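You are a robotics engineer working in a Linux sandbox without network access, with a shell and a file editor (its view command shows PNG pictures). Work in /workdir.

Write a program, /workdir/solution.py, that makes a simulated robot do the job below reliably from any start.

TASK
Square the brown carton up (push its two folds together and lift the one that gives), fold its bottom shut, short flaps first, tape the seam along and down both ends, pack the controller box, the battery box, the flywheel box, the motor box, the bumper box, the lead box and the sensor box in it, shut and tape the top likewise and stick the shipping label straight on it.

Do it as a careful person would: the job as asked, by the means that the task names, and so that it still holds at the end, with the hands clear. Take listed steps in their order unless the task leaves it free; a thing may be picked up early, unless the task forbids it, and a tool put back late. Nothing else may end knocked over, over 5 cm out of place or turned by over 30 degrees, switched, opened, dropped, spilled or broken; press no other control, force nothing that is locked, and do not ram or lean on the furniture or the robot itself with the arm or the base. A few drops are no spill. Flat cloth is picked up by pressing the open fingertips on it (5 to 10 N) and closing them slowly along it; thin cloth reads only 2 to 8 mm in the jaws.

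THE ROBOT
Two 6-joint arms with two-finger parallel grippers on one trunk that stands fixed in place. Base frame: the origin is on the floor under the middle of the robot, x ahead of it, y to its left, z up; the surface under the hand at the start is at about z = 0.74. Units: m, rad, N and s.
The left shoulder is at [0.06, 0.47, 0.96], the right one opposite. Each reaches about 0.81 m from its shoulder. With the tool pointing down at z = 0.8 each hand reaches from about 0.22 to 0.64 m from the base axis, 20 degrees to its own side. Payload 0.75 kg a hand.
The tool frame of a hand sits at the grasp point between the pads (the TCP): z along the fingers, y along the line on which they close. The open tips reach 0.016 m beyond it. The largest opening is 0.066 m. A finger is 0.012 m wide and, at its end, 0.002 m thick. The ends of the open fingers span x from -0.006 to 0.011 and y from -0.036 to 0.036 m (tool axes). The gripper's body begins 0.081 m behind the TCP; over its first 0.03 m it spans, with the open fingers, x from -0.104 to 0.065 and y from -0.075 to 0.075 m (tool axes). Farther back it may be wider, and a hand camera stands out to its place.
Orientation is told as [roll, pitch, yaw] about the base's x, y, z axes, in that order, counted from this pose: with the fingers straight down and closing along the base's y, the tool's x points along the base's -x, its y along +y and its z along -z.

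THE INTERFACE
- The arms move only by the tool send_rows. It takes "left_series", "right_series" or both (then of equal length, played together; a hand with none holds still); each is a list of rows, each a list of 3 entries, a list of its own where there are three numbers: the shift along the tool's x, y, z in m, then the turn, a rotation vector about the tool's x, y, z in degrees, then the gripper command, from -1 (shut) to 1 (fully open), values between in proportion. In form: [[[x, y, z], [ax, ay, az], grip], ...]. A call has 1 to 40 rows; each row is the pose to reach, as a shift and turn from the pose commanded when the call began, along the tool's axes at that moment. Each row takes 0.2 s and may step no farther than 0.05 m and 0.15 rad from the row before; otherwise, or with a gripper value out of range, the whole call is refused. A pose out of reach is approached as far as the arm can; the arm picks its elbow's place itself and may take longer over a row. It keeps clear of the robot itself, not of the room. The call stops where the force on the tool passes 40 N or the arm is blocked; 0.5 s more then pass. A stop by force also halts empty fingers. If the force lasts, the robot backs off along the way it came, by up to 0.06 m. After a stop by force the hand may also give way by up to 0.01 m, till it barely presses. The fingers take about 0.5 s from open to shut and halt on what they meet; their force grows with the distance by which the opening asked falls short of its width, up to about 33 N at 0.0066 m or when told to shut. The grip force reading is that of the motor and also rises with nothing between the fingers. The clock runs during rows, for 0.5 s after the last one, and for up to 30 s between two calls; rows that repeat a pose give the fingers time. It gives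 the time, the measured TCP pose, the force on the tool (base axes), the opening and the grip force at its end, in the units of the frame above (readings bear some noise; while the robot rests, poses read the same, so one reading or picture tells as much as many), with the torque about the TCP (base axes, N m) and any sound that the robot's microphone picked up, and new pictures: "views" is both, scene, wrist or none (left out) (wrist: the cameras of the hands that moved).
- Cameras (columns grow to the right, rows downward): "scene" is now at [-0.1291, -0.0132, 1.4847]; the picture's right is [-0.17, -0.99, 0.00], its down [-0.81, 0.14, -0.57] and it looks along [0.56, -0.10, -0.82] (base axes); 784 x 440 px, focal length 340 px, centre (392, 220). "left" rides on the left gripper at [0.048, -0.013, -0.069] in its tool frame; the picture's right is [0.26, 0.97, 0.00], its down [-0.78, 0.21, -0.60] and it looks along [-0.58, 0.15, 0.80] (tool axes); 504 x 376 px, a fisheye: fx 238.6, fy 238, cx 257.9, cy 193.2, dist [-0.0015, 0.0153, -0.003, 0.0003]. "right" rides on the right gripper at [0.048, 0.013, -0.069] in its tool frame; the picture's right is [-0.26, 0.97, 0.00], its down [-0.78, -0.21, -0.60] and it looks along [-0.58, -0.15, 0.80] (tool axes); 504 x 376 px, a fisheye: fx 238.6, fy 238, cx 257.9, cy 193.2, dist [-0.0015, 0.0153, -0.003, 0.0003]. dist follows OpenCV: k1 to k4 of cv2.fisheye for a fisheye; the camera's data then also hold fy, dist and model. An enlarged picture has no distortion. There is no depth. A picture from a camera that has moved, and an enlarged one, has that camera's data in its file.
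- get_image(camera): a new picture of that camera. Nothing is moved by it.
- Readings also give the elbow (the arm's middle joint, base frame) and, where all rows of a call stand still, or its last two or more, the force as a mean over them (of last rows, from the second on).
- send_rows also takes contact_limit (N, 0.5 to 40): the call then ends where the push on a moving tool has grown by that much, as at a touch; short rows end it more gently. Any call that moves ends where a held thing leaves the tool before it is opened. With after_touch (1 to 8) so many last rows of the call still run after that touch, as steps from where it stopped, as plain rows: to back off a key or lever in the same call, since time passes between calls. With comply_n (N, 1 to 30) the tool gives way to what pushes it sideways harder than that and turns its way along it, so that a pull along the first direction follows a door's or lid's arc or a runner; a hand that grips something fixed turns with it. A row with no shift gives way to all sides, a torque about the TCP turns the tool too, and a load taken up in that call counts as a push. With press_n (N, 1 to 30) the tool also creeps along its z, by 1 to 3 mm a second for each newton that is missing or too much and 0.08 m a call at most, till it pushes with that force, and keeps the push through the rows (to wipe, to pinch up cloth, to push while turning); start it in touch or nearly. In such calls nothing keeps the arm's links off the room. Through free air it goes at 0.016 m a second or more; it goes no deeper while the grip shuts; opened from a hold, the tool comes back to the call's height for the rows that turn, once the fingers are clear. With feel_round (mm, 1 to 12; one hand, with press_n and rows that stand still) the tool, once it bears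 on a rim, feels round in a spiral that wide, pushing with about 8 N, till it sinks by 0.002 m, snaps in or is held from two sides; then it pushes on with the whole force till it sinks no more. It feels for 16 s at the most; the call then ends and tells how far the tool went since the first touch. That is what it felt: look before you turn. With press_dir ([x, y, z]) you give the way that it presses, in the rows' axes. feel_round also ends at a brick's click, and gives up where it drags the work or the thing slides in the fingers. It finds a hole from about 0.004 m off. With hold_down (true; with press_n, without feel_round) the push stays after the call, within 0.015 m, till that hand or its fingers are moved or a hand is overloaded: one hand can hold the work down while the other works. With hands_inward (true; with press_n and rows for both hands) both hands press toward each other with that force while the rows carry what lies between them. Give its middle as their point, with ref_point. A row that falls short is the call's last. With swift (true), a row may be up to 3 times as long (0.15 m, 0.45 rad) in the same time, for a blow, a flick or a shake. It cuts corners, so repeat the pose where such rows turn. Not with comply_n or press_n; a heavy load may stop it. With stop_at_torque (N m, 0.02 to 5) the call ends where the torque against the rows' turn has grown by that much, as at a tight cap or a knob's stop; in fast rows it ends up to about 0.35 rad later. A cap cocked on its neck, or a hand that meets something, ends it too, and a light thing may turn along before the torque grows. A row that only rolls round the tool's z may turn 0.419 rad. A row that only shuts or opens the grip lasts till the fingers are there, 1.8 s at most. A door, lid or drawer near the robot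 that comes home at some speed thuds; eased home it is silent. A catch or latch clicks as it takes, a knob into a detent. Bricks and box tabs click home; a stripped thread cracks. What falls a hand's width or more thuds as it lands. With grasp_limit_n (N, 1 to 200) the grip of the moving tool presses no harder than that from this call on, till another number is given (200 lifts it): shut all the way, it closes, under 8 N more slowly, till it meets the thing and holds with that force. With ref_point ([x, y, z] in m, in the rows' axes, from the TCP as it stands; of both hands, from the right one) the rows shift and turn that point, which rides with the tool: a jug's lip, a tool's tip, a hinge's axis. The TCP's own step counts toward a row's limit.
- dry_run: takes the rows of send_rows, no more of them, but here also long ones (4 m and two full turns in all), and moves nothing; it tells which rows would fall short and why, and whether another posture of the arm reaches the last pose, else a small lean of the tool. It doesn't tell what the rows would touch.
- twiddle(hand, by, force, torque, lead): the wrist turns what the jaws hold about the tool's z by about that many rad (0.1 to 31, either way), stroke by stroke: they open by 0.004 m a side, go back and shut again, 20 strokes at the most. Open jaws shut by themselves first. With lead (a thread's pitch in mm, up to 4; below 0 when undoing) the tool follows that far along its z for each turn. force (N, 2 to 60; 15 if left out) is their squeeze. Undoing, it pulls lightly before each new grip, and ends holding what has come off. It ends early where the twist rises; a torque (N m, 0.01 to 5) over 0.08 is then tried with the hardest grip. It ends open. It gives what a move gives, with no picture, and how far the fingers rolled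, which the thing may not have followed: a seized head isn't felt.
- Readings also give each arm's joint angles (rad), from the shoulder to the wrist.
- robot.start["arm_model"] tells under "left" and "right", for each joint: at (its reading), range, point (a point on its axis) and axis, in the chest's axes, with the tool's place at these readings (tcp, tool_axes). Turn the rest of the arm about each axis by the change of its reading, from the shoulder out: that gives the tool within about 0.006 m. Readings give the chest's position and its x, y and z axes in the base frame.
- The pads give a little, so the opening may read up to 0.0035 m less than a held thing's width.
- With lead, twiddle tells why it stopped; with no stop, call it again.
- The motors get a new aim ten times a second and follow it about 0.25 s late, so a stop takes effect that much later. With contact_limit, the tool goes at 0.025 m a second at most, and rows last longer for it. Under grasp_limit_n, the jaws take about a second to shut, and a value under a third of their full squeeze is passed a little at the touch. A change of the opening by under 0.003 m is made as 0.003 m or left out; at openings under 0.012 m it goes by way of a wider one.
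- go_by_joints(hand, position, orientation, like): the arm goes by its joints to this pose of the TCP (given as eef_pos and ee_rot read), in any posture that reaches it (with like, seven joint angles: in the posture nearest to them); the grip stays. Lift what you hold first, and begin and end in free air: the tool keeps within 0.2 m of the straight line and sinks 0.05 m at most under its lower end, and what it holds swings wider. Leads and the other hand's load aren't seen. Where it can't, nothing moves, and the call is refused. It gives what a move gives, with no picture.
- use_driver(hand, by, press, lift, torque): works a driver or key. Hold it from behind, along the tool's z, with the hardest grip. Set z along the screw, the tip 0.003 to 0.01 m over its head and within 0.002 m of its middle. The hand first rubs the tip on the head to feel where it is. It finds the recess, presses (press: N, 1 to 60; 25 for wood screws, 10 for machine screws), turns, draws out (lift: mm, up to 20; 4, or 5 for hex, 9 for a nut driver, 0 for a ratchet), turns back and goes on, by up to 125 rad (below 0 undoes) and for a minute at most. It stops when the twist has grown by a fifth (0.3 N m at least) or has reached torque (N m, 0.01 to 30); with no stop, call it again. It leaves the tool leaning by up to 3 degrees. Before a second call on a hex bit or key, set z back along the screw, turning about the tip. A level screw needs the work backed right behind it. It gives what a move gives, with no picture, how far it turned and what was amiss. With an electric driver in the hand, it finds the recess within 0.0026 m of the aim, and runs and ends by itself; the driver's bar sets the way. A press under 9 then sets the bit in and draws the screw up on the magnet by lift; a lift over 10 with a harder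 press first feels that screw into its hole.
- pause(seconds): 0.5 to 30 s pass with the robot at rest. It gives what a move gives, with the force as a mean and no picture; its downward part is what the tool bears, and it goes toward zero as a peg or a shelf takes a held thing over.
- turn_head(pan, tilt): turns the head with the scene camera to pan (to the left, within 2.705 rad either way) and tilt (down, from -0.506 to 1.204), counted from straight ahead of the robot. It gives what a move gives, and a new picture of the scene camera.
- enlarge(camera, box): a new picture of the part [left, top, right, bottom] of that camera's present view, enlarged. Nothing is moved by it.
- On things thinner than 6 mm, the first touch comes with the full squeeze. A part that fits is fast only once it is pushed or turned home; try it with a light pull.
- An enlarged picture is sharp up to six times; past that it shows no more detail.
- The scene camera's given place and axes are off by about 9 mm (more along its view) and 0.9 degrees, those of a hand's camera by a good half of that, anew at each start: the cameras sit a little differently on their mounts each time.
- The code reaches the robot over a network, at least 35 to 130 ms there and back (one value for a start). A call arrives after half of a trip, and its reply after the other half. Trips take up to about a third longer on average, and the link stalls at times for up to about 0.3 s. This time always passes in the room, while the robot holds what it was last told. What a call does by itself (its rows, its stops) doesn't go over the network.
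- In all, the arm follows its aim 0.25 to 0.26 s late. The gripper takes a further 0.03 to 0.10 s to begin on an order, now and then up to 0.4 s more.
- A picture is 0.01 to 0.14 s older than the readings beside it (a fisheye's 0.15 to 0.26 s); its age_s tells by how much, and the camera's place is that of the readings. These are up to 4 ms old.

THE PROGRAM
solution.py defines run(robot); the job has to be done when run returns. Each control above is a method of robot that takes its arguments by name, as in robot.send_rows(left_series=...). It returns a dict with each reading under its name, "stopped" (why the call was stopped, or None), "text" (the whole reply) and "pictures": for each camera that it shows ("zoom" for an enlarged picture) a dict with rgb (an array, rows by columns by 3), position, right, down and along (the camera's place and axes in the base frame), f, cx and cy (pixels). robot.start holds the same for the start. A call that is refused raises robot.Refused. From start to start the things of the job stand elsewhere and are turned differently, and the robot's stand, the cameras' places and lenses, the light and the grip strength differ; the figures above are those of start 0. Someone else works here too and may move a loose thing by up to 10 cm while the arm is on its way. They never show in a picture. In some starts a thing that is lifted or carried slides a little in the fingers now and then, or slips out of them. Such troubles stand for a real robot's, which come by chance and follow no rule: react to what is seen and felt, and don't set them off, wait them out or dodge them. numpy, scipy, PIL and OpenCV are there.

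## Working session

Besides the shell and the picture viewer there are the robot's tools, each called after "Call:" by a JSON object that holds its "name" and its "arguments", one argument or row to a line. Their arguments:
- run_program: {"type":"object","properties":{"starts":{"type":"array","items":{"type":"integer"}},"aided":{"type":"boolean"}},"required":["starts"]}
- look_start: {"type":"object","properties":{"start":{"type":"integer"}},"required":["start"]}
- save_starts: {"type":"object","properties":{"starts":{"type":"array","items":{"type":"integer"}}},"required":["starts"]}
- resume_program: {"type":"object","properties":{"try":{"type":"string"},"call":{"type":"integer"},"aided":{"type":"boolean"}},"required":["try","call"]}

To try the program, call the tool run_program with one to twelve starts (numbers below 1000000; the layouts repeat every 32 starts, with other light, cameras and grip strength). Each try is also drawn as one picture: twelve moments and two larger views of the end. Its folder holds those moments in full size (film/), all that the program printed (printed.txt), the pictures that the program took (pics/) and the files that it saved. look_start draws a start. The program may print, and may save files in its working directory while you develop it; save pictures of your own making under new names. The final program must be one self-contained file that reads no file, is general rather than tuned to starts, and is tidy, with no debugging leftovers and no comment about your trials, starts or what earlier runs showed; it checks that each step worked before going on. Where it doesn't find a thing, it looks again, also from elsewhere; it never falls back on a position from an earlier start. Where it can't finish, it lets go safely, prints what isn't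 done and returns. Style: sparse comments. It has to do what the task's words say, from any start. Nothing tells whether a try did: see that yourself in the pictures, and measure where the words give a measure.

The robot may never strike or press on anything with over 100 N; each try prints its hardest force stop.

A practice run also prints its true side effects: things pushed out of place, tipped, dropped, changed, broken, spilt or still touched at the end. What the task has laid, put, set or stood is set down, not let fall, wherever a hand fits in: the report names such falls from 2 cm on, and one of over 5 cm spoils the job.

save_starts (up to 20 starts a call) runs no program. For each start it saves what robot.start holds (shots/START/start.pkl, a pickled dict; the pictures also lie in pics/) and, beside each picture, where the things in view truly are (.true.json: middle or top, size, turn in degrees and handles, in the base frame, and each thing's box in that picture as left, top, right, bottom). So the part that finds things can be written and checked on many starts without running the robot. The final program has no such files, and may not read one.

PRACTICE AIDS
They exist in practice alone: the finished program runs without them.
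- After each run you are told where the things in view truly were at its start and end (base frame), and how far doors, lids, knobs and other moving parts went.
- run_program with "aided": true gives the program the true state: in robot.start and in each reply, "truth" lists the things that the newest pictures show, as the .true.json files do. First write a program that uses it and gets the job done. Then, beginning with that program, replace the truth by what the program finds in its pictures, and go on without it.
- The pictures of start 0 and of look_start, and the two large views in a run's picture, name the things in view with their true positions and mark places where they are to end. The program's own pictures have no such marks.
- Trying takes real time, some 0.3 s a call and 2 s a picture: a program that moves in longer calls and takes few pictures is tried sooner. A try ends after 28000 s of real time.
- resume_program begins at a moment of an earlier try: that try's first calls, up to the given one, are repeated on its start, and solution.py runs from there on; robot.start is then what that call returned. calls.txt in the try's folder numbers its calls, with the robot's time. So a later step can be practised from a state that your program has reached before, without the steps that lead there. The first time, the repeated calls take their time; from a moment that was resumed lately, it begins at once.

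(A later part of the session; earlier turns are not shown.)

```bash
cd /workdir && wc -l src/*.py && cat mk.sh l.sh && cat src/core.py
```

```text
   126 src/base0.py
   538 src/core.py
   125 src/dev.py
   288 src/job.py
   704 src/job2.py
   236 src/paths.py
   422 src/see.py
  2439 total
#!/bin/bash
# mk.sh "step1 step2 ..." [resume.ck] [extra.py]
cd /workdir; cat src/core.py src/see.py src/paths.py src/job.py src/job2.py src/dev.py $3 > solution.py
python3 - "$1" "$2" <<'PY'
import sys,pickle,zlib
f=open('solution.py','a'); f.write('\ndef run(robot): dev_run(robot, %r)\n'%sys.argv[1].split())
if sys.argv[2]:
    b=open(sys.argv[2],'rb').read(); f.write('STATE = %r\n'%b); print('resume',sys.argv[2].split('/')[1],'at call',pickle.loads(zlib.decompress(b))[0])
PY
python3 -m pyflakes solution.py 2>/dev/null | grep -i undefined; python3 -c "compile(open('solution.py').read(),'s','exec')"
#!/bin/bash
# l.sh RUNGLOB [lines] : logs (X exclude, G include, W width)
cd /workdir; for R in $(ls -d runs/${1}*); do echo "== $R"; cut -c1-${W:-170} $R/log.txt | grep -Ev "${X:-^$}" | grep -E "${G:-.}" | tail -${2:-40}; done
"""Erects a flat carton, tapes its bottom, packs seven boxes in it, tapes its top and labels it."""
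import functools
import itertools

import cv2
import numpy as np
from scipy.ndimage import map_coordinates
from scipy.optimize import least_squares
from scipy.spatial.transform import Rotation

HANDS = ("left", "right")
SIDE = {"left": -1.0, "right": 1.0}
OTHER = {"left": "right", "right": "left"}
TABLE = 0.74
TIP = 0.016
OPEN, SHUT = 0.066, 0.0
EX, EY, EZ = np.eye(3)
DOWN = np.diag([-1.0, 1.0, -1.0])
LIMITS = np.array([[-3.054, 3.054], [-1.815, 1.2217], [0.035, 3.106],
                   [-3.054, 3.054], [-1.832, 2.199], [-3.054, 3.054]])
COMPLIANCE = np.array([0.005, 0.0055, 0.004, 0.008, 0.005, 0.03])
REST = np.array([-0.3, -0.36, 1.9, 0.0, 1.4, 0.0])
CORNERS = np.array(list(itertools.product((-1.0, 1.0), repeat=3)))
rad = np.radians


class Failed(Exception):
    pass


# ------------------------------------------------------------------ geometry

def vec(*a):
    return np.array(a, float)


def norm(v):
    return np.linalg.norm(v, axis=-1)


def unit(v):
    return v / norm(v)[..., None]


def wrap(a, period=2 * np.pi):
    return (a + period / 2) % period - period / 2


def heading(degrees):
    return vec(np.cos(rad(degrees)), np.sin(rad(degrees)), 0)


def expm(v):
    return cv2.Rodrigues(np.array(v, float))[0]


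def logm(R):
    return Rotation.from_matrix(R).as_rotvec()


def about(axis):
    K = np.cross(np.eye(3), axis)

    def turn(a):
        a = np.asarray(a)[..., None, None]
        return np.eye(3) + np.sin(a) * K + (1 - np.cos(a)) * (K @ K)
    return turn


rot_x, rot_y, rot_z = about(EX), about(EY), about(EZ)


def frame(z, x=None, y=None):
    """Axes with the given z and, as nearly as can be, the given x or y."""
    z = unit(z)
    x = np.cross(y, z) if x is None else x
    x = unit(x - z * (x @ z))
    return np.column_stack([x, np.cross(z, x), z])


def camera_axes(picture):
    return np.column_stack([picture["right"], picture["down"], picture["along"]])


def leaning(toward, degrees):
    """Finger direction of a hand whose wrist leans from the vertical toward a level direction."""
    return -EZ * np.cos(rad(degrees)) - toward * np.sin(rad(degrees))


class Pose:
    """A pose of the TCP, with the opening asked for and the force that the hand is to exert."""

    def __init__(self, p, R, gap=None, push=(0, 0, 0)):
        self.p, self.R, self.gap, self.push = p, R, gap, np.array(push, float)

    def moved(self, shift=0.0, gap=None, push=(0, 0, 0)):
        return Pose(self.p + shift, self.R, self.gap if gap is None else gap, push)

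    @property
    def tip(self):
        return self.p + TIP * self.R[:, 2]


def tip_at(p, R, gap=None, push=(0, 0, 0)):
    return Pose(p - TIP * R[:, 2], R, gap, push)


class Block:
    """An upright cuboid; yaw is in degrees."""

    def __init__(self, centre, yaw, size):
        self.centre, self.yaw, self.size = np.array(centre, float), yaw, np.array(size, float)
        self.R = rot_z(rad(yaw))

    @property
    def top(self):
        return self.centre[2] + self.size[2] / 2

    def corners(self):
        return self.centre + (CORNERS * self.size / 2) @ self.R.T

    def gap(self, other):
        """The clear width between two footprints, along the best of their sides' directions."""
        axes = np.hstack([self.R[:, :2], other.R[:, :2]])
        spans = sum(b.size[:2] / 2 @ np.abs(b.R[:, :2].T @ axes) for b in (self, other))
        return (np.abs((self.centre - other.centre) @ axes) - spans).max()

    def distance(self, points):
        d = np.abs((points - self.centre) @ self.R) - self.size / 2
        return norm(np.maximum(d, 0)) + np.minimum(d.max(-1), 0)


# ------------------------------------------------------------------ kinematics

def shoulder(h):
    return vec(0.06, -0.47 * SIDE[h], 0.96)


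def fk(h, q):
    """TCP, tool axes, elbow and wrist centre at the joint angles q (one set or many)."""
    q, s = np.moveaxis(q, -1, 0), SIDE[h]
    A = rot_z(s * q[0])
    elbow = shoulder(h) + A @ rot_y(q[1]) @ vec(0.06, 0, 0.3)
    B = A @ rot_y(q[1] + q[2])
    wrist = elbow + 0.3 * B[..., 2]
    R = B @ rot_z(s * q[3]) @ rot_y(q[4]) @ rot_z(s * q[5])
    return wrist + 0.1997 * R[..., 2], R, elbow, wrist


def ik(h, p, R):
    """Both wrist postures for one pose or many; NaN where the arm is too short."""
    s = SIDE[h]
    d = p - 0.1997 * R[..., 2] - shoulder(h)
    upper, fore, crank = np.hypot(0.06, 0.3), 0.3, np.arctan(0.2)
    c = (norm(d) ** 2 - upper ** 2 - fore ** 2) / (2 * upper * fore)
    bend, turn = np.arccos(np.where(np.abs(c) < 1, c, np.nan)), np.arctan2(d[..., 1], d[..., 0])
    lean = (np.arctan2(norm(d[..., :2]), d[..., 2]) - crank
            - np.arctan2(fore * np.sin(bend), upper + fore * np.cos(bend)))
    M = rot_y(-lean - bend - crank) @ rot_z(-turn) @ R
    a, b = np.arctan2(M[..., 1, 2], M[..., 0, 2]), np.arccos(np.clip(M[..., 2, 2], -1, 1))
    g = np.arctan2(M[..., 2, 1], -M[..., 2, 0])
    arm = (s * turn, lean, bend + crank)
    return np.array([np.stack([*arm, s * a, b, s * g], -1),
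                     np.stack([*arm, wrap(s * a + np.pi), -b, wrap(s * g + np.pi)], -1)])


def margin(q):
    return np.nan_to_num(np.minimum(q - LIMITS[:, 0], LIMITS[:, 1] - q).min(-1), nan=-9.0)


def jacobian(h, q):
    p, R, elbow, wrist = fk(h, q)
    s = SIDE[h]
    pitch = rot_z(s * q[0]) @ EY
    fore = unit(wrist - elbow)
    axes = np.array([s * EZ, pitch, pitch, s * fore, expm(fore * s * q[3]) @ pitch, s * R[:, 2]])
    points = np.array([shoulder(h), shoulder(h), elbow, wrist, wrist, wrist])
    return np.hstack([np.cross(axes, p - points), axes]).T


def hand_balls(gap):
    """Balls (x, y, z, radius) in the tool frame that cover the hand."""
    fingers = [(0.002, s * (gap / 2 + y), z, r) for y, z, r in
               ((-0.001, 0.009, 0.007), (0.001, -0.008, 0.011), (0.003, -0.028, 0.017), (0.006, -0.052, 0.023)) for s in (-1, 1)]
    rail = [(0, y, -0.09, 0.025) for y in np.linspace(-0.056, 0.056, 5)]
    cameras = [(-0.087, 0, -0.108, 0.034), (-0.05, 0, -0.11, 0.028), (0.055, 0, -0.079, 0.013)]
    return np.array(fingers + rail + cameras + [(0, 0, z, 0.036) for z in (-0.13, -0.165, -0.2)])


def steps_between(a, b, shift, turn):
    angle = np.arccos(np.clip((np.trace(a.R.T @ b.R) - 1) / 2, -1, 1))
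    return int(max(1, np.ceil(norm(a.p - b.p) / shift), np.ceil(angle / turn)))


def between(a, b, n):
    spin = logm(a.R.T @ b.R)
    gap = a.gap if b.gap is None else b.gap
    return [Pose(a.p + (b.p - a.p) * t, a.R @ expm(spin * t), gap if a.gap is None else a.gap + (gap - a.gap) * t,
                 a.push + (b.push - a.push) * t) for t in np.arange(1, n + 1) / n]


def densify(path, shift=0.03, turn=0.15):
    out = path[:1]
    for pose in path[1:]:
        out = out + between(out[-1], pose, steps_between(out[-1], pose, shift, turn))
    return out


class Arm:
    """One arm: its calibration, what it holds, and the model of its soft joints."""

    def __init__(self, name, q, picture):
        self.name = name
        p, R = fk(name, q)[:2]
        self.eye = (picture["position"] - p) @ R, R.T @ camera_axes(picture)
        self.offset, self.base, self.mount = np.zeros(6), np.zeros(3), np.zeros(6)
        self.gap = OPEN
        self.carry()
        self.lose(q)

    def carry(self, balls=(), weight=0.0, balance=(0, 0, 0), point=(0, 0, TIP)):
        """What the hand holds, and the point that pushes, in the tool frame."""
        self.load, self.weight = np.reshape(balls, (-1, 4)), weight
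        self.balance, self.point = np.array(balance, float), np.array(point, float)

    def lose(self, q):
        self.want, self.sent, self.eased = q.copy(), q.copy(), q.copy()
        self.way, self.trim, self.push = np.zeros(6), np.zeros(6), np.zeros(3)
        self.anchored = False

    def pose(self, q):
        p, R = fk(self.name, q + self.offset)[:2]
        return Pose(p + self.base, R, self.gap, self.push)

    def postures(self, path):
        return ik(self.name, np.array([a.p for a in path]) - self.base, np.array([a.R for a in path])) - self.offset

    def track(self, path, q):
        """Joint angles along the poses, going on from q."""
        out = []
        for pair in self.postures(path).swapaxes(0, 1):
            change = wrap(pair - q)
            q = q + change[np.argmin(np.abs(change).sum(1))]
            out.append(q)
        return np.array(out)

    def balls(self, Q, gap=None):
        p, R, elbow, wrist = fk(self.name, Q + self.offset)
        hand = np.vstack([hand_balls(self.gap if gap is None else gap), self.load])
        links = [elbow + (wrist - elbow) * t for t in (0.85, 0.65, 0.45, 0.25, 0.0)]
        centres = np.concatenate([p[:, None] + hand[:, :3] @ R.swapaxes(1, 2), np.stack(links, 1)], 1)
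        return centres + self.base, np.r_[hand[:, 3], [0.04] * 5]

    def command(self, q, push):
        self.want, self.push = q.copy(), push
        p, R, elbow, wrist = fk(self.name, q)
        lift = self.weight * EZ
        wrench = np.r_[push + lift, np.cross(R @ self.point, push) + np.cross(R @ self.balance, lift)]
        if wrench.any():
            q = q + COMPLIANCE * (wrench @ jacobian(self.name, q))
        self.way = np.clip(self.way + (q - self.eased) / 0.004, -1, 1)
        self.eased = q
        reach = (np.array([elbow, wrist, wrist + 0.08 * R[:, 2]]) - shoulder(self.name)) @ rot_z(SIDE[self.name] * q[0])[:, 0]
        torque = 9.81 * reach @ vec(0.93, 0.45, 0.8)
        friction = vec(0.0035, 0.004 + 0.002 * abs(torque), 0.009, 0.007, 0.0045, 0.005)
        sag = vec(0, 0.0033 * torque, 0.004, 0, 0.001, 0)
        return np.clip(q + friction * self.way - sag + self.trim, LIMITS[:, 0] + 0.004, LIMITS[:, 1] - 0.004)


# ------------------------------------------------------------------ motion

class Rig:
    """Moves the arms in calibrated coordinates, round the things that it knows of."""

    def __init__(self, robot):
        self.robot = robot
        self.last = robot.start
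        self.arm = {h: Arm(h, self.joints(h), robot.start["pictures"][h]) for h in HANDS}
        self.things = {"deck": Block((-0.31, 0, 0.42), 0, (1, 1.6, 0.835)), "mast": Block((-0.17, 0, 1.2), 0, (0.16, 0.2, 0.8))}
        self.heard = ""
        self.random = np.random.default_rng(0)

    def joints(self, h):
        return np.array(self.last[h + "_joint angles"], float)[[0, 1, 3, 4, 5, 6]]

    def pose(self, h):
        return self.arm[h].pose(self.joints(h))

    def aim(self, h):
        return self.arm[h].pose(self.arm[h].want)

    def lag(self, h):
        return self.aim(h).tip - self.pose(h).tip

    def width(self, h):
        return self.last[h + "_grip_width"]

    def force(self, h):
        return np.array(self.last[h + "_force"], float)

    def pause(self, seconds):
        self.last = self.robot.pause(seconds=seconds)

    def play(self, tracks, **options):
        """Sends each hand's list of (joint angles, opening, push) as rows; False if the robot stopped short."""
        rows = {h: [] for h in tracks}
        before = {h: self.arm[h].sent for h in tracks}
        for step in zip(*tracks.values()):
            after = {h: self.arm[h].command(q, push) for h, (q, _, push) in zip(tracks, step)}
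            n = max(self.rows_needed(h, before[h], after[h], 0.045, 0.135, 1) for h in tracks)
            for h, (_, gap, _) in zip(tracks, step):
                rows[h] += [(q, gap) for q in np.linspace(before[h], after[h], n + 1)[1:]]
            before = after
        for i in range(0, len(rows[next(iter(rows))]), 40):
            series = {}
            for h in tracks:
                arm, part = self.arm[h], rows[h][i:i + 40]
                p0, R0 = fk(h, arm.sent)[:2]
                p, R = fk(h, np.array([q for q, _ in part]))[:2]
                series[h + "_series"] = [[a.tolist(), b.tolist(), float(np.clip(2 * gap / OPEN - 1, -1, 1))] for a, b, (_, gap)
                                         in zip((p - p0) @ R0, np.degrees(logm(R0.T @ R)), part)]
                arm.sent, arm.gap = part[-1]
            self.last = self.robot.send_rows(**series, **options)
            self.heard += self.last["text"]
            astray = any(np.abs(self.joints(h) - self.arm[h].sent).max() > 0.7 for h in tracks)
            if self.last["stopped"] or astray or "out of reach" in self.last["text"]:
                for h in HANDS if self.last["stopped"] else tracks:
                    self.arm[h].lose(self.joints(h))
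                return False
        return True

    @staticmethod
    def rows_needed(h, qa, qb, shift, turn, samples=12):
        p, R = fk(h, np.linspace(qa, qb, samples + 1))[:2]
        angles = np.arccos(np.clip((np.einsum("nij,nij->n", R[1:], R[:-1]) - 1) / 2, -1, 1))
        return max(1, int(np.ceil(samples * max(norm(np.diff(p, axis=0)).max() / shift, angles.max() / turn))))

    def move(self, left=None, right=None, shift=0.02, turn=0.08, **options):
        """Straight lines through poses; lists for both hands are of equal length and run together."""
        paths = {h: w if isinstance(w, list) else [w] for h, w in zip(HANDS, (left, right)) if w is not None}
        dense = {h: [self.aim(h)] for h in paths}
        for leg in zip(*paths.values()):
            n = max(steps_between(dense[h][-1], to, shift, turn) for h, to in zip(paths, leg))
            for h, to in zip(paths, leg):
                dense[h] += between(dense[h][-1], to, n)
        tracks = {}
        for h, path in dense.items():
            Q = self.arm[h].track(path[1:], self.arm[h].want)
            if margin(Q).min() < -0.02:
                raise Failed(f"the {h} hand cannot reach {np.round(path[-1].p, 3)}")
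            tracks[h] = [(q, a.gap, a.push) for q, a in zip(Q, path[1:])]
        return self.play(tracks, **options)

    def grip(self, rows=1, **gaps):
        return self.play({h: [(self.arm[h].want, gap, self.arm[h].push)] * rows for h, gap in gaps.items()})

    def settle(self, *hands, within=0.0015, tries=3):
        """In free air: trims the commands until the readings are where they should be."""
        for _ in range(tries):
            off = [h for h in hands if norm(self.lag(h)) > within or norm(logm(self.pose(h).R.T @ self.aim(h).R)) > 0.015]
            if not off:
                return
            for h in off:
                arm = self.arm[h]
                error = arm.want - self.joints(h)
                back = (error * arm.way < 0) & (np.abs(error) > 0.002)
                arm.trim = np.clip(arm.trim + np.where(back, 0.0, error), -0.05, 0.05)
                arm.way = np.where(back, arm.way + np.sign(error) * 1.2, arm.way)
            self.grip(**{h: self.arm[h].gap for h in off})

    def bear(self, h, pose, reading):
        """Presses down at a pose, harder and harder, till the force reads that much."""
        for push in np.arange(4, reading + 1, 2.5):
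            if not self.move(**{h: pose.moved(push=-push * EZ)}, shift=0.004):
                return False
            if norm(self.force(h)) > reading:
                break
        return True

    def clearance(self, h, Q, ignore=(), gap=None):
        """Least distance of the arm and its load from the table, the things and the other arm, for each posture."""
        centres, radii = self.arm[h].balls(Q, gap)
        height = centres[..., 2] - TABLE + 0.015 * (np.arange(len(radii)) < 4)
        gaps = [height + ("table" in ignore)] + [b.distance(centres) for name, b in self.things.items() if name not in ignore]
        if OTHER[h] not in ignore:
            theirs, sizes = self.arm[OTHER[h]].balls(self.joints(OTHER[h])[None])
            gaps.append((norm(centres[:, :, None] - theirs[0]) - sizes).min(-1))
        column = shoulder(h) + (centres[:, -1] - shoulder(h)) * vec(-0.2, 0, 0.2, 0.4, 0.6)[:, None, None]
        own = (norm(centres[:, :-5] - column[:, :, None]) - radii[:-5]).min((0, 2)) - 0.07
        return np.minimum((np.min(gaps, 0) - radii).min(-1), own)

    def route(self, h, goal):
        start = self.arm[h].want
        ends = self.clearance(h, np.array([start, goal])) - 0.003

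        def free(a, b):
            Q = np.linspace(a, b, int(np.abs((b - a) * vec(25, 25, 20, 8, 10, 6)).max()) + 3)
            need = np.minimum(ends[0] + 0.02 * norm(Q - start), ends[1] + 0.02 * norm(Q - goal))
            return (self.clearance(h, Q) > np.minimum(need, 0.02)).all()

        if free(start, goal):
            return [goal]
        out, back = [], []
        for spread in (0.15, 0.3, 0.5, 0.8):
            mix = np.clip(self.random.uniform(-0.3, 1.3, (80, 1)), 0, 1)
            vias = start + (goal - start) * mix + self.random.normal(0, spread, (80, 6)) - spread * np.eye(6)[1]
            vias = vias[(margin(vias) > 0.1) & (self.clearance(h, vias) > 0.03)]
            for via in sorted(vias, key=lambda q: norm(q - start) + norm(q - goal))[:30]:
                reached, leads = free(start, via), free(via, goal)
                if reached and leads:
                    return [via, goal]
                out, back = out + [via] * int(reached), back + [via] * int(leads)
            for a, b in sorted(itertools.product(out, back), key=lambda ab: norm(ab[0] - ab[1]))[:20]:
                if free(a, b):
                    return [a, b, goal]
        raise Failed(f"no free way for the {h} arm")

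    def jump(self, h, q):
        """The robot's own joint move: it passes the straight wrist, and leaves the command exactly known."""
        arm = self.arm[h]
        sent = arm.command(q, np.zeros(3))
        p, R = fk(h, sent)[:2]
        try:
            self.last = self.robot.go_by_joints(hand=h, position=p.tolist(), like=np.insert(sent, 2, 0).tolist(),
                                                orientation=Rotation.from_matrix(R @ DOWN).as_euler("xyz").tolist())
        except self.robot.Refused:
            log("   jump", np.degrees(self.joints(h)).round(), np.degrees(q).round())  #D
            arm.lose(self.joints(h))
            return False
        if self.last["stopped"] or np.abs(self.joints(h) - sent).max() > 0.3:
            arm.lose(self.joints(h))
            return False
        arm.sent, arm.anchored = sent, True
        return True

    def swing(self, h, goal, pace):
        arm = self.arm[h]
        start = arm.want
        if start[4] * goal[4] < 0 or min(abs(start[4]), abs(goal[4])) < 0.2:
            n = self.rows_needed(h, start, goal, 0.25, 1.5)
            if all(self.jump(h, q) for q in np.linspace(start, goal, n + 1)[1:]):
                return True
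            if self.last["stopped"]:
                return False
            start, pace = arm.want, 0.5
        n = self.rows_needed(h, start, goal, 0.034 * pace, 0.1 * pace) + 2
        ease = [t - np.sin(2 * np.pi * t) / (4 * np.pi) for t in np.arange(1, n + 1) / n]
        return self.play({h: [(start + (goal - start) * t, arm.gap, np.zeros(3)) for t in ease]})

    def swivel(self, h, goal):
        """Turns the wrist over to other joint angles, while the arm keeps the pushing point on a straight line."""
        arm = self.arm[h]

        def point(q):
            p, R = fk(h, q + arm.offset)[:2]
            return p + R @ arm.point

        Q = np.linspace(arm.want, goal, 25)[1:]
        for q, target in zip(Q, np.linspace(point(arm.want), point(goal), 25)[1:]):
            q[:3] = least_squares(lambda x: point(np.r_[x, q[3:]]) - target, q[:3]).x
        log("swivel", (self.clearance(h, Q) * 1000).round()[::3])  #D
        return self.play({h: [(q, arm.gap, np.zeros(3)) for q in Q]})

    def travel(self, h, goal, pace=1.0):
        """Through free air to these joint angles."""
        arm = self.arm[h]
        for _ in range(4):
            arm.trim = np.zeros(6)
            if np.abs(goal - arm.want).max() < 1e-3 or all(self.swing(h, q, pace) for q in self.route(h, goal)):
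                if not arm.anchored:
                    self.jump(h, goal)
                return
        raise Failed(f"the {h} arm is held up on its way")

    def rate(self, h, path, ignore=(), wrists=(0, 1)):
        """How well the arm can follow a path (0: not at all), and the joint angles to begin it with."""
        arm, best = self.arm[h], (0.0, None)
        if not margin(arm.postures(path)).max(0).min() > 0.03:
            return best
        path = densify(path)
        gap = max(arm.gap if a.gap is None else a.gap for a in path)
        for q in arm.postures(path[:1])[wrists, 0]:
            Q = arm.track(path, q)
            joints = min(margin(Q).min() - 0.03, Q[:, 2].min() - 0.4, 0.3)
            wrist = min(np.abs(Q[:, 4]).min() - 0.1, 0.9 - np.abs(np.diff(Q, axis=0)).max(initial=0), 0.3)
            room = min(20 * self.clearance(h, Q, ignore, gap).min(), 0.3) if joints > 0 and wrist > 0 else 0
            if room > 0:
                score = 1 + np.sqrt(0.3 * vec(joints, wrist, room)).sum() - 0.005 * np.abs(q - arm.want).sum()
                best = max(best, (score, q), key=lambda b: b[0])
        return best

    def ranked(self, h, build, options, cost=None, ignore=()):
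        """(option, first joint angles) for the options whose paths the arm can follow, the best first."""
        rated = [(*self.rate(h, build(*option), ignore), option) for option in options]
        rated = [(score - (cost(*option) if cost else 0), option, q) for score, q, option in rated if score]
        return [(option, q) for _, option, q in sorted(rated, key=lambda r: -r[0])]

    def choose(self, h, build, options, cost=None, ignore=()):
        found = self.ranked(h, build, options, cost, ignore)
        if not found:
            raise Failed(f"the {h} hand finds no posture for its work")
        return found[0]

    def agree(self, build, shared, own=((),), cost=None, ignore=()):
        """For each hand, the arguments of its path and its first joint angles: one shared option, and one of its own."""
        best, plans = 0.0, None
        for common in shared:
            rated = {}
            for h in HANDS:
                tried = [(*self.rate(h, build(h, *common, *option), (*ignore, OTHER[h])), (*common, *option)) for option in own]
                tried = [(score - (cost(*option) if cost else 0), option, q) for score, q, option in tried if score]
                if not tried:
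                    break
                rated[h] = max(tried, key=lambda t: t[0])
            scores = [r[0] for r in rated.values()]
            if len(rated) == 2 and sum(scores) + min(scores) > best:
                best, plans = sum(scores) + min(scores), {h: r[1:] for h, r in rated.items()}
        if plans is None:
            raise Failed("the two hands find no posture for their work")
        log("agree", round(best / 3, 2), {h: p[0] for h, p in plans.items()})  #D
        return {h: p[0] for h, p in plans.items()}, {h: p[1] for h, p in plans.items()}

    def both(self, build, **options):
        return self.move(build("left"), build("right"), **options)

    def enter(self, goals, gap):
        self.grip(**{h: gap for h in goals})
        for h in sorted(goals, key=lambda h: -self.clearance(h, goals[h][None])[0]):
            self.travel(h, goals[h])

    def withdraw(self, *hands, by=0.06):
        """Lets go of any push, and draws the hands back along their fingers and a little up."""
        paths = {h: [self.aim(h).moved(k * (0.3 * EZ - self.aim(h).R[:, 2])) for k in (0.0, by)] for h in hands}
        self.move(**paths, shift=0.012)

    def rest(self, *hands):
        for h in hands:
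            self.travel(h, REST)
```

```bash
cd /workdir && cat src/paths.py && cat off.py
```

```text
# ------------------------------------------------------------------ where the hands go on the carton

def leant(toward, degrees, twist=0):
    """Tool axes with the wrist and the tool's x leaning toward a level direction."""
    return frame(leaning(toward, degrees), x=toward) @ rot_z(rad(twist))


def sliding(h, places, lean, twist):
    """Fingertips on top of the flat carton, which they take through these places."""
    def pose(centre, yaw, up=0.0, force=0.0):
        outward = SIDE[h] * heading(yaw)
        return tip_at(centre + 0.12 * outward + (0.014 + up) * EZ, leant(outward, lean, twist), 0.04, -force * EZ)

    return [pose(*places[0], 0.07), pose(*places[0], 0.01), *(pose(*place, 0, 9) for place in places), pose(*places[-1]), pose(*places[-1], 0.05)]


def at_fold(h, fold, u, squeeze, lift=0.0, up=0.0):
    """A shut hand at its fold of the flat carton; `fold` is the left one."""
    if h == "left":
        return tip_at(fold + (squeeze / 2 - 0.004) * u + up * EZ, leant(-u, 27), SHUT)
    return tip_at(fold + (0.42 - squeeze / 2) * u + (0.002 + lift + up) * EZ, leant(-u, 10), SHUT)


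def at_corner(h, foot, u, shear):
    """The left hand behind the tube's foot, the right one over its raised corner."""
    squeeze = np.interp(shear, (25, 60, 90, 100), (0.016, 0.008, 0.008, 0))
    if h == "left":
        return tip_at(foot + 0.003 * EZ + (squeeze / 2 - 0.006) * u, leant(-u, np.interp(shear, (35, 90), (27, 50))), SHUT)
    up = u * np.cos(rad(shear)) + EZ * np.sin(rad(shear))
    R = leant(-u, np.interp(shear, (30, 90, 115), (10, 27, 38)))
    down = np.interp(shear, (70, 97), (0, 0.012)) * unit(up + EZ)
    return tip_at(foot + (0.244 - squeeze / 2) * u + 0.17 * up + 0.008 * EZ + R @ vec(-0.011, 0, 0.014) - down, R, SHUT)


def raising(h, fold, u, first, slide):
    """Poses that take the tube from one angle to square, while its foot slides."""
    shears = np.linspace(first, 90, 8)
    return [at_corner(h, fold + u * slide * (shear - first + 20) / (110 - first), u, shear) for shear in shears]


def standing_up(h, centre, yaw, shear, far, goal, pitch, most):
    """Pinching the near short flaps and tipping the lying carton over its far edge: approach, turn, and leaving."""
    height = np.interp(pitch, (15, 35), (0.058, 0.04))
    ahead = heading(yaw + wrap(goal.axis - yaw, 180) + 90)
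    start, end = centre + far * heading(yaw + 90), goal.centre - 0.089 * ahead

    def pose(share, turn, rise, back=0.0, gap=SHUT):
        u = heading(yaw + share * wrap(goal.axis - yaw, 180))
        v = np.cross(EZ, u)
        grip = (SIDE[h] * 0.122 + (height + 0.085) / np.tan(rad(shear))) * u - (far + 0.112) * v + (0.089 + height) * EZ
        dip = rad(pitch + min(turn, most))
        R = frame(v * np.cos(dip) - EZ * np.sin(dip), y=-u)
        return Pose(start + (end - start) * share + rise * EZ + expm(-u * rad(turn)) @ grip - back * R[:, 2], R, gap)

    lifted = [pose(share, share * most, 0.016) for share in np.linspace(0, 1, 9)]
    return ([pose(0, 0, 0.02, 0.06, 0.055), pose(0, 0, 0.005, 0.045, 0.055), pose(0, 0, 0, 0, 0.055)],
            lifted + [pose(1, most, 0), pose(1, 90, -0.002)], [pose(1, 90, 0, 0.02, 0.045), pose(1, 90, 0, 0.05, 0.045).moved(-0.03 * ahead)])


def short_flap(h, carton, angle, steep=0, reach=0.062, off=0.001):
    side = LEFT if h == "left" else RIGHT
    lean = np.interp(angle, (0, 60, 90, 150), (50, 35, 25, 6)) + steep
    return tip_at(carton.on_flap(side, angle, reach, off), leant(carton.out(side), lean, 180), SHUT)


def long_flap(h, carton, angle, skew, lean, off=0.001):
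    """The left hand on the far long flap, the right one on the near one."""
    side, along = (FAR, 0.05) if h == "left" else (NEAR, 0.015)
    R = leant(carton.out(side + skew + (h == "left") * angle / 6), lean + np.interp(angle, (0, 90), (8, 0)))
    return tip_at(carton.on_flap(side, angle, 0.064, off) + along * carton.out(LEFT), R, SHUT if h == "left" else 0.04)


def straddling(carton, up=0.0):
    """The open left hand with a finger on either long flap."""
    return tip_at(carton.at(0.07, 0, 0.007 + up), leant(carton.out(-15), 45), OPEN)


def dragging(carton, centre, axis, first, last, flip):
    """Pinching the near long flap and taking it along; the hand leans in the flap's plane."""
    def pinch(share, up, gap):
        there = Carton(carton.centre + share * (centre - carton.centre), carton.axis + share * (axis - carton.axis), carton.rim)
        R = frame(leaning(there.out(LEFT), first + share * (last - first)), y=flip * there.out(NEAR))
        return Pose(there.at(0, 0.087, 0.066 + up), R, gap)

    return [pinch(0, 0.05, 0.055), pinch(0, 0, 0.055), *(pinch(k, 0.001, SHUT) for k in np.linspace(0, 1, 5)), pinch(1, 0.06, 0.045)]


# The gun's frame: x along its handle to the nose, z up as it lies, the origin in the handle's middle.
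GUN_TOOL = leant(-EX, 36)
GUN_GRIP = vec(0.04, 0, -0.012) - 0.01 * GUN_TOOL[:, 2]
ROLLER = vec(0.232, -0.031, 0)
GUN_BALLS = np.array([(-0.045, 0, 0, 0.022), (0.19, -0.012, 0, 0.03), (0.222, -0.025, 0, 0.026)]
                     + [(*p[:2], 0, 0.034) for p in disc(0.125, 0.023, 0.027, (0,))[::4]])


def in_hand(points):
    return (points - GUN_GRIP) @ GUN_TOOL


GUN_LOAD = np.c_[in_hand(GUN_BALLS[:, :3]), GUN_BALLS[:, 3]], 4.5, in_hand(vec(0.11, 0.012, 0)), in_hand(ROLLER)


def gun_path(centre, yaw, raised):
    """Down to the lying gun and up again; with the nose raised over the table, the wrist stays bent."""
    axes = rot_z(rad(yaw))
    return [Pose(centre + (0.029 + up) * EZ + axes @ GUN_GRIP, axes @ rot_y(-rad(raised) * up / 0.12) @ GUN_TOOL, 0.056)
            for up in (0.12, 0.045, 0.02, 0, 0.12)]


def rolling(carton, along, up, tilt, inward=0.0, down=0.0):
    """The gun over the seam: its roller's place, its handle's angle from the axis, and its push on the carton."""
    t, w = carton.out(LEFT), carton.out(NEAR)
    nose = -t * np.cos(rad(tilt)) - EZ * np.sin(rad(tilt))
    axes = frame(w, x=nose)
    push = -np.sign(along) * inward * t - down * EZ
    return Pose(carton.at(along, 0, up) + 0.0014 * push + axes @ (GUN_GRIP - ROLLER), axes @ GUN_TOOL, SHUT, push)


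def first_half(carton, force, more=0.0):
    """Up the right end wall, round its corner and along the seam to near the middle."""
    return [rolling(carton, *k) for k in (
        (-0.165, 0.0, 128), (-0.158, -0.04, 133), (-0.138, -0.04, 135), (-0.138, -0.04, 135, force), (-0.138, -0.004, 135, force),
        (-0.142, 0.014, 130), (-0.128, 0.028, 122), (more - 0.108, 0.028, 116), (more - 0.108, 0.016, 116, 0, force),
        (-0.02, 0.016, 100, 0, force), (-0.025, 0.05, 95))]


def second_half(carton, force, more=0.0):
    """On along the seam, down the left end wall, and away till the blade has cut the tape."""
    return [rolling(carton, *k) for k in (
        (-0.025, 0.05, 60), (-0.04, 0.016, 60), (-0.04, 0.016, 60, 0, force), (0.116, 0.016, 45, 0, force), (0.138, 0.022, 36),
        (0.156 + more, 0.008, 30), (0.152 + more, -0.014, 27), (0.136 + more, -0.012, 26, force), (0.136 + more, -0.05, 26, force),
        (0.16 + more, -0.045, 32), (0.18, 0.0, 45), (0.15, 0.1, 60))]


def steadying(carton, up=0.0):
    """The shut left hand on the far long flap, out of the gun's way."""
    return tip_at(carton.at(0.03, -0.062, 0.009 + up), leant(carton.out(-50), 47), SHUT)


def making_way(carton):
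    return [straddling(carton, 0.02), steadying(carton, 0.015), steadying(carton)]


def laying_down(h, carton, centre, axis, lean, twist, first):
    """A pad on either end wall, beside the near wall: lifted there, the carton tips over by its own weight."""
    start = carton.at(0, 0.069) * (1, 1, 0)

    def pose(share, height, roll, off=0.0, force=24.0):
        along = heading(carton.axis + share * (axis - carton.axis))
        outward = -SIDE[h] * along
        R = expm(along * rad(first + roll)) @ leant(outward, lean, twist)
        pad = start + share * (centre - start) * (1, 1, 0) + (TABLE + height) * EZ + (0.124 + off) * outward
        return tip_at(pad - np.sign(R[:, 1] @ outward) * OPEN / 2 * R[:, 1], R, OPEN, -force * outward)

    return ([pose(0, 0.185, 0, 0.06, 0), pose(0, 0.153, 0, 0.02, 0)], [pose(0, 0.153, 0, 0, 0), pose(0, 0.153, 0)],
            [pose(0, 0.17, 0), pose(0.15, 0.2, 0), pose(0.4, 0.232, 0), pose(0.7, 0.235, 20), pose(1, 0.232, 40)],
            [pose(1, 0.156, 40), pose(1, 0.158, 40, 0.02, 0), pose(1, 0.19, 40, 0.06, 0)])


def stowing(carton, spot, lean, slide):
    """Down the carton's middle, where the hand has room, and only then along to the box's place."""
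    down = box_grasp(spot, 0, lean, 0, slide)
    along = (down.p - carton.centre) @ carton.out(LEFT)

    def pose(share, z, start_lean=12):
        at = down.p + (1 - share) * (0.004 - along) * carton.out(LEFT)
        return Pose(vec(*at[:2], z), leant(carton.out(LEFT), start_lean + share * (lean - start_lean)), down.gap)

    low = TABLE + (0.102 if along > 0 else 0.085)
    return [pose(0, TABLE + 0.24, 20), pose(0.1, TABLE + 0.16), pose(0.92, max(low, down.p[2] + 0.03)), down.moved(0.012 * EZ), down]


def wedging(carton):
    """The open right hand: one finger folds the right short flap, then both sink between the short flaps' edges."""
    R, t = leant(carton.out(NEAR), 15), carton.out(LEFT)
    fold = [carton.on_flap(RIGHT, angle, 0.066, 0.001) + OPEN / 2 * t for angle in range(0, 91, 10)]
    way = [carton.at(-0.125, 0, 0.11), carton.at(-0.115, 0, 0.064), *fold, carton.at(0, 0, -0.01), carton.at(0, 0, -0.028)]
    return [tip_at(p - 0.008 * carton.out(NEAR), R, OPEN) for p in way]


def pinning(carton):
    """The left hand folds the left short flap, in step with the wedge, and keeps it down from near its crease."""
    R = leant(carton.out(LEFT), 44)
    way = [carton.on_flap(LEFT, 0, 0.06, 0.045), carton.on_flap(LEFT, 0, 0.055, 0.015)]
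    way += [carton.on_flap(LEFT, angle, np.interp(angle, (0, 105), (0.055, 0.038)), 0.002) for angle in np.linspace(0, 105, 10)]
    return [tip_at(p, R, SHUT) for p in way + way[-1:] * 2]


def changing_flaps(h, carton, *how):
    """A hand's way from the short flaps to its long flap."""
    start = long_flap(h, carton, 0, *how, off=0.03)
    if h == "left":
        R = leant(carton.out(-20), 41)
        way = [tip_at(carton.at(0.145, 0, 0.065), R, SHUT), tip_at(carton.at(0.16, -0.125, 0.07), R, SHUT)]
    else:
        wedge = wedging(carton)[-1]
        way = [wedge.moved(-0.14 * wedge.R[:, 2]), start.moved(0.055 * EZ)]
    return way + [start]


def pinching(point, ahead, pitch, roll, gap=SHUT):
    """The right hand with one finger over the other, its tips at a point."""
    return tip_at(point, frame(leaning(-ahead, 90 - pitch), y=roll * EZ), gap)


def peeling(centre, yaw, pitch, roll):
    """To the label's free end, and up with it so that it peels off its backing."""
    ahead = heading(yaw + 90)
    return [pinching(centre + (0.075 + up) * EZ + (on - 0.045) * ahead, ahead, pitch, roll, gap) for on, up, gap in (
        (-0.05, 0.04, 0.03), (-0.03, 0.008, 0.03), (0, 0.005, 0.03), (0.008, 0.035, SHUT), (0.018, 0.075, SHUT), (0, 0.13, SHUT))]


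LABEL_LOAD = [(x, 0, z, 0.032) for x in (-0.016, 0.016) for z in (0.035, 0.07, 0.1)]
LABEL_OFF = -0.041


def label_profile(pitch, droop, up=0.0):
    """The held label from the side, with its free end where it belongs: that end, its bend, the fingertips, the held end."""
    end = vec(0.057, up)
    bend = end + 0.069 * heading(180 - droop)[:2]
    return [end, bend, bend + 0.028 * heading(180 - pitch)[:2], bend + 0.045 * heading(180 - pitch)[:2]]


def labelling(spot, axis, pitch, roll):
    """The hanging label's end comes down first, and the hand lays the rest down round it; then the way out."""
    ahead, droop = heading(axis), pitch + 13
    way = [label_profile(pitch, *k)[2] for k in ((droop, 0.05), (droop, 0.016), (droop, 0), (droop - 14, 0), (13, 0), (0, -0.001))]
    poses = [pinching(spot + along * ahead + up * EZ, ahead, pitch, roll) for along, up in way + [(-0.04, 0.013), (-0.085, 0.013), (-0.12, 0.07)]]
    return poses[:6], [pose.moved(gap=0.012) for pose in poses[6:]]


def dabbing(carton, along, up=0.0, gap=0.034):
    """The left hand's fingertips on the label, one to either side of its middle line."""
    return tip_at(carton.at(along, LABEL_OFF, 0.008 + up), leant(carton.out(-10), 45), gap)
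exec(open('/workdir/plan1.py').read().split("if __name__")[0])
import zlib
log=lambda *a: None
def loadck(f):
    n,name,truth,st=pickle.loads(zlib.decompress(open(f,'rb').read())); r=types.SimpleNamespace(n=n,truth=truth); return thaw(st,{},r)
def why(g,h,path,ignore=()):
    path=densify(path); arm=g.arm[h]; out=[]
    gap=max(arm.gap if a.gap is None else a.gap for a in path)
    for q in arm.postures(path[:1])[:,0]:
        Q=arm.track(path,q); m=np.nan_to_num(np.minimum(Q-LIMITS[:,0],LIMITS[:,1]-Q),nan=-9); i,k=np.unravel_index(m.argmin(),m.shape)
        c=g.clearance(h,np.nan_to_num(Q),(*ignore,OTHER[h]),gap)
        out.append(f"m{m.min():.2f}(j{k}@{i}/{len(Q)}) el{np.nanmin(Q[:,2]):.2f} w{np.nanmin(np.abs(Q[:,4])):.2f}@{np.nanargmin(np.abs(Q[:,4])) if np.isfinite(Q[:,4]).any() else -1} c{c.min()*1000:.0f}@{c.argmin()}")
    return " | ".join(out)
def sview(j,f):
    p=load(f); return View(p,*Eyes.scene_camera(p,j.eyes.error),j.eyes.white['scene'])
def overlay(v,field,pieces,reach=.004):
    im=np.clip(v.picture['rgb']*1.4,0,255).astype(np.uint8).copy(); P,A=v.outline(pieces,.006); good,n,t=v.edges(field,P,A,reach*v.scale(P[0]))
    for p,g in zip(v.project(P),good): cv2.circle(im,(int(p[0]),int(p[1])),1,(0,255,0) if g else (255,0,255),-1)
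    return im
def grey(f): return np.dstack([np.where(np.isnan(f),0,f*255),np.nan_to_num(f)*255,np.where(np.isnan(f),160,f*255)]).astype(np.uint8)
```

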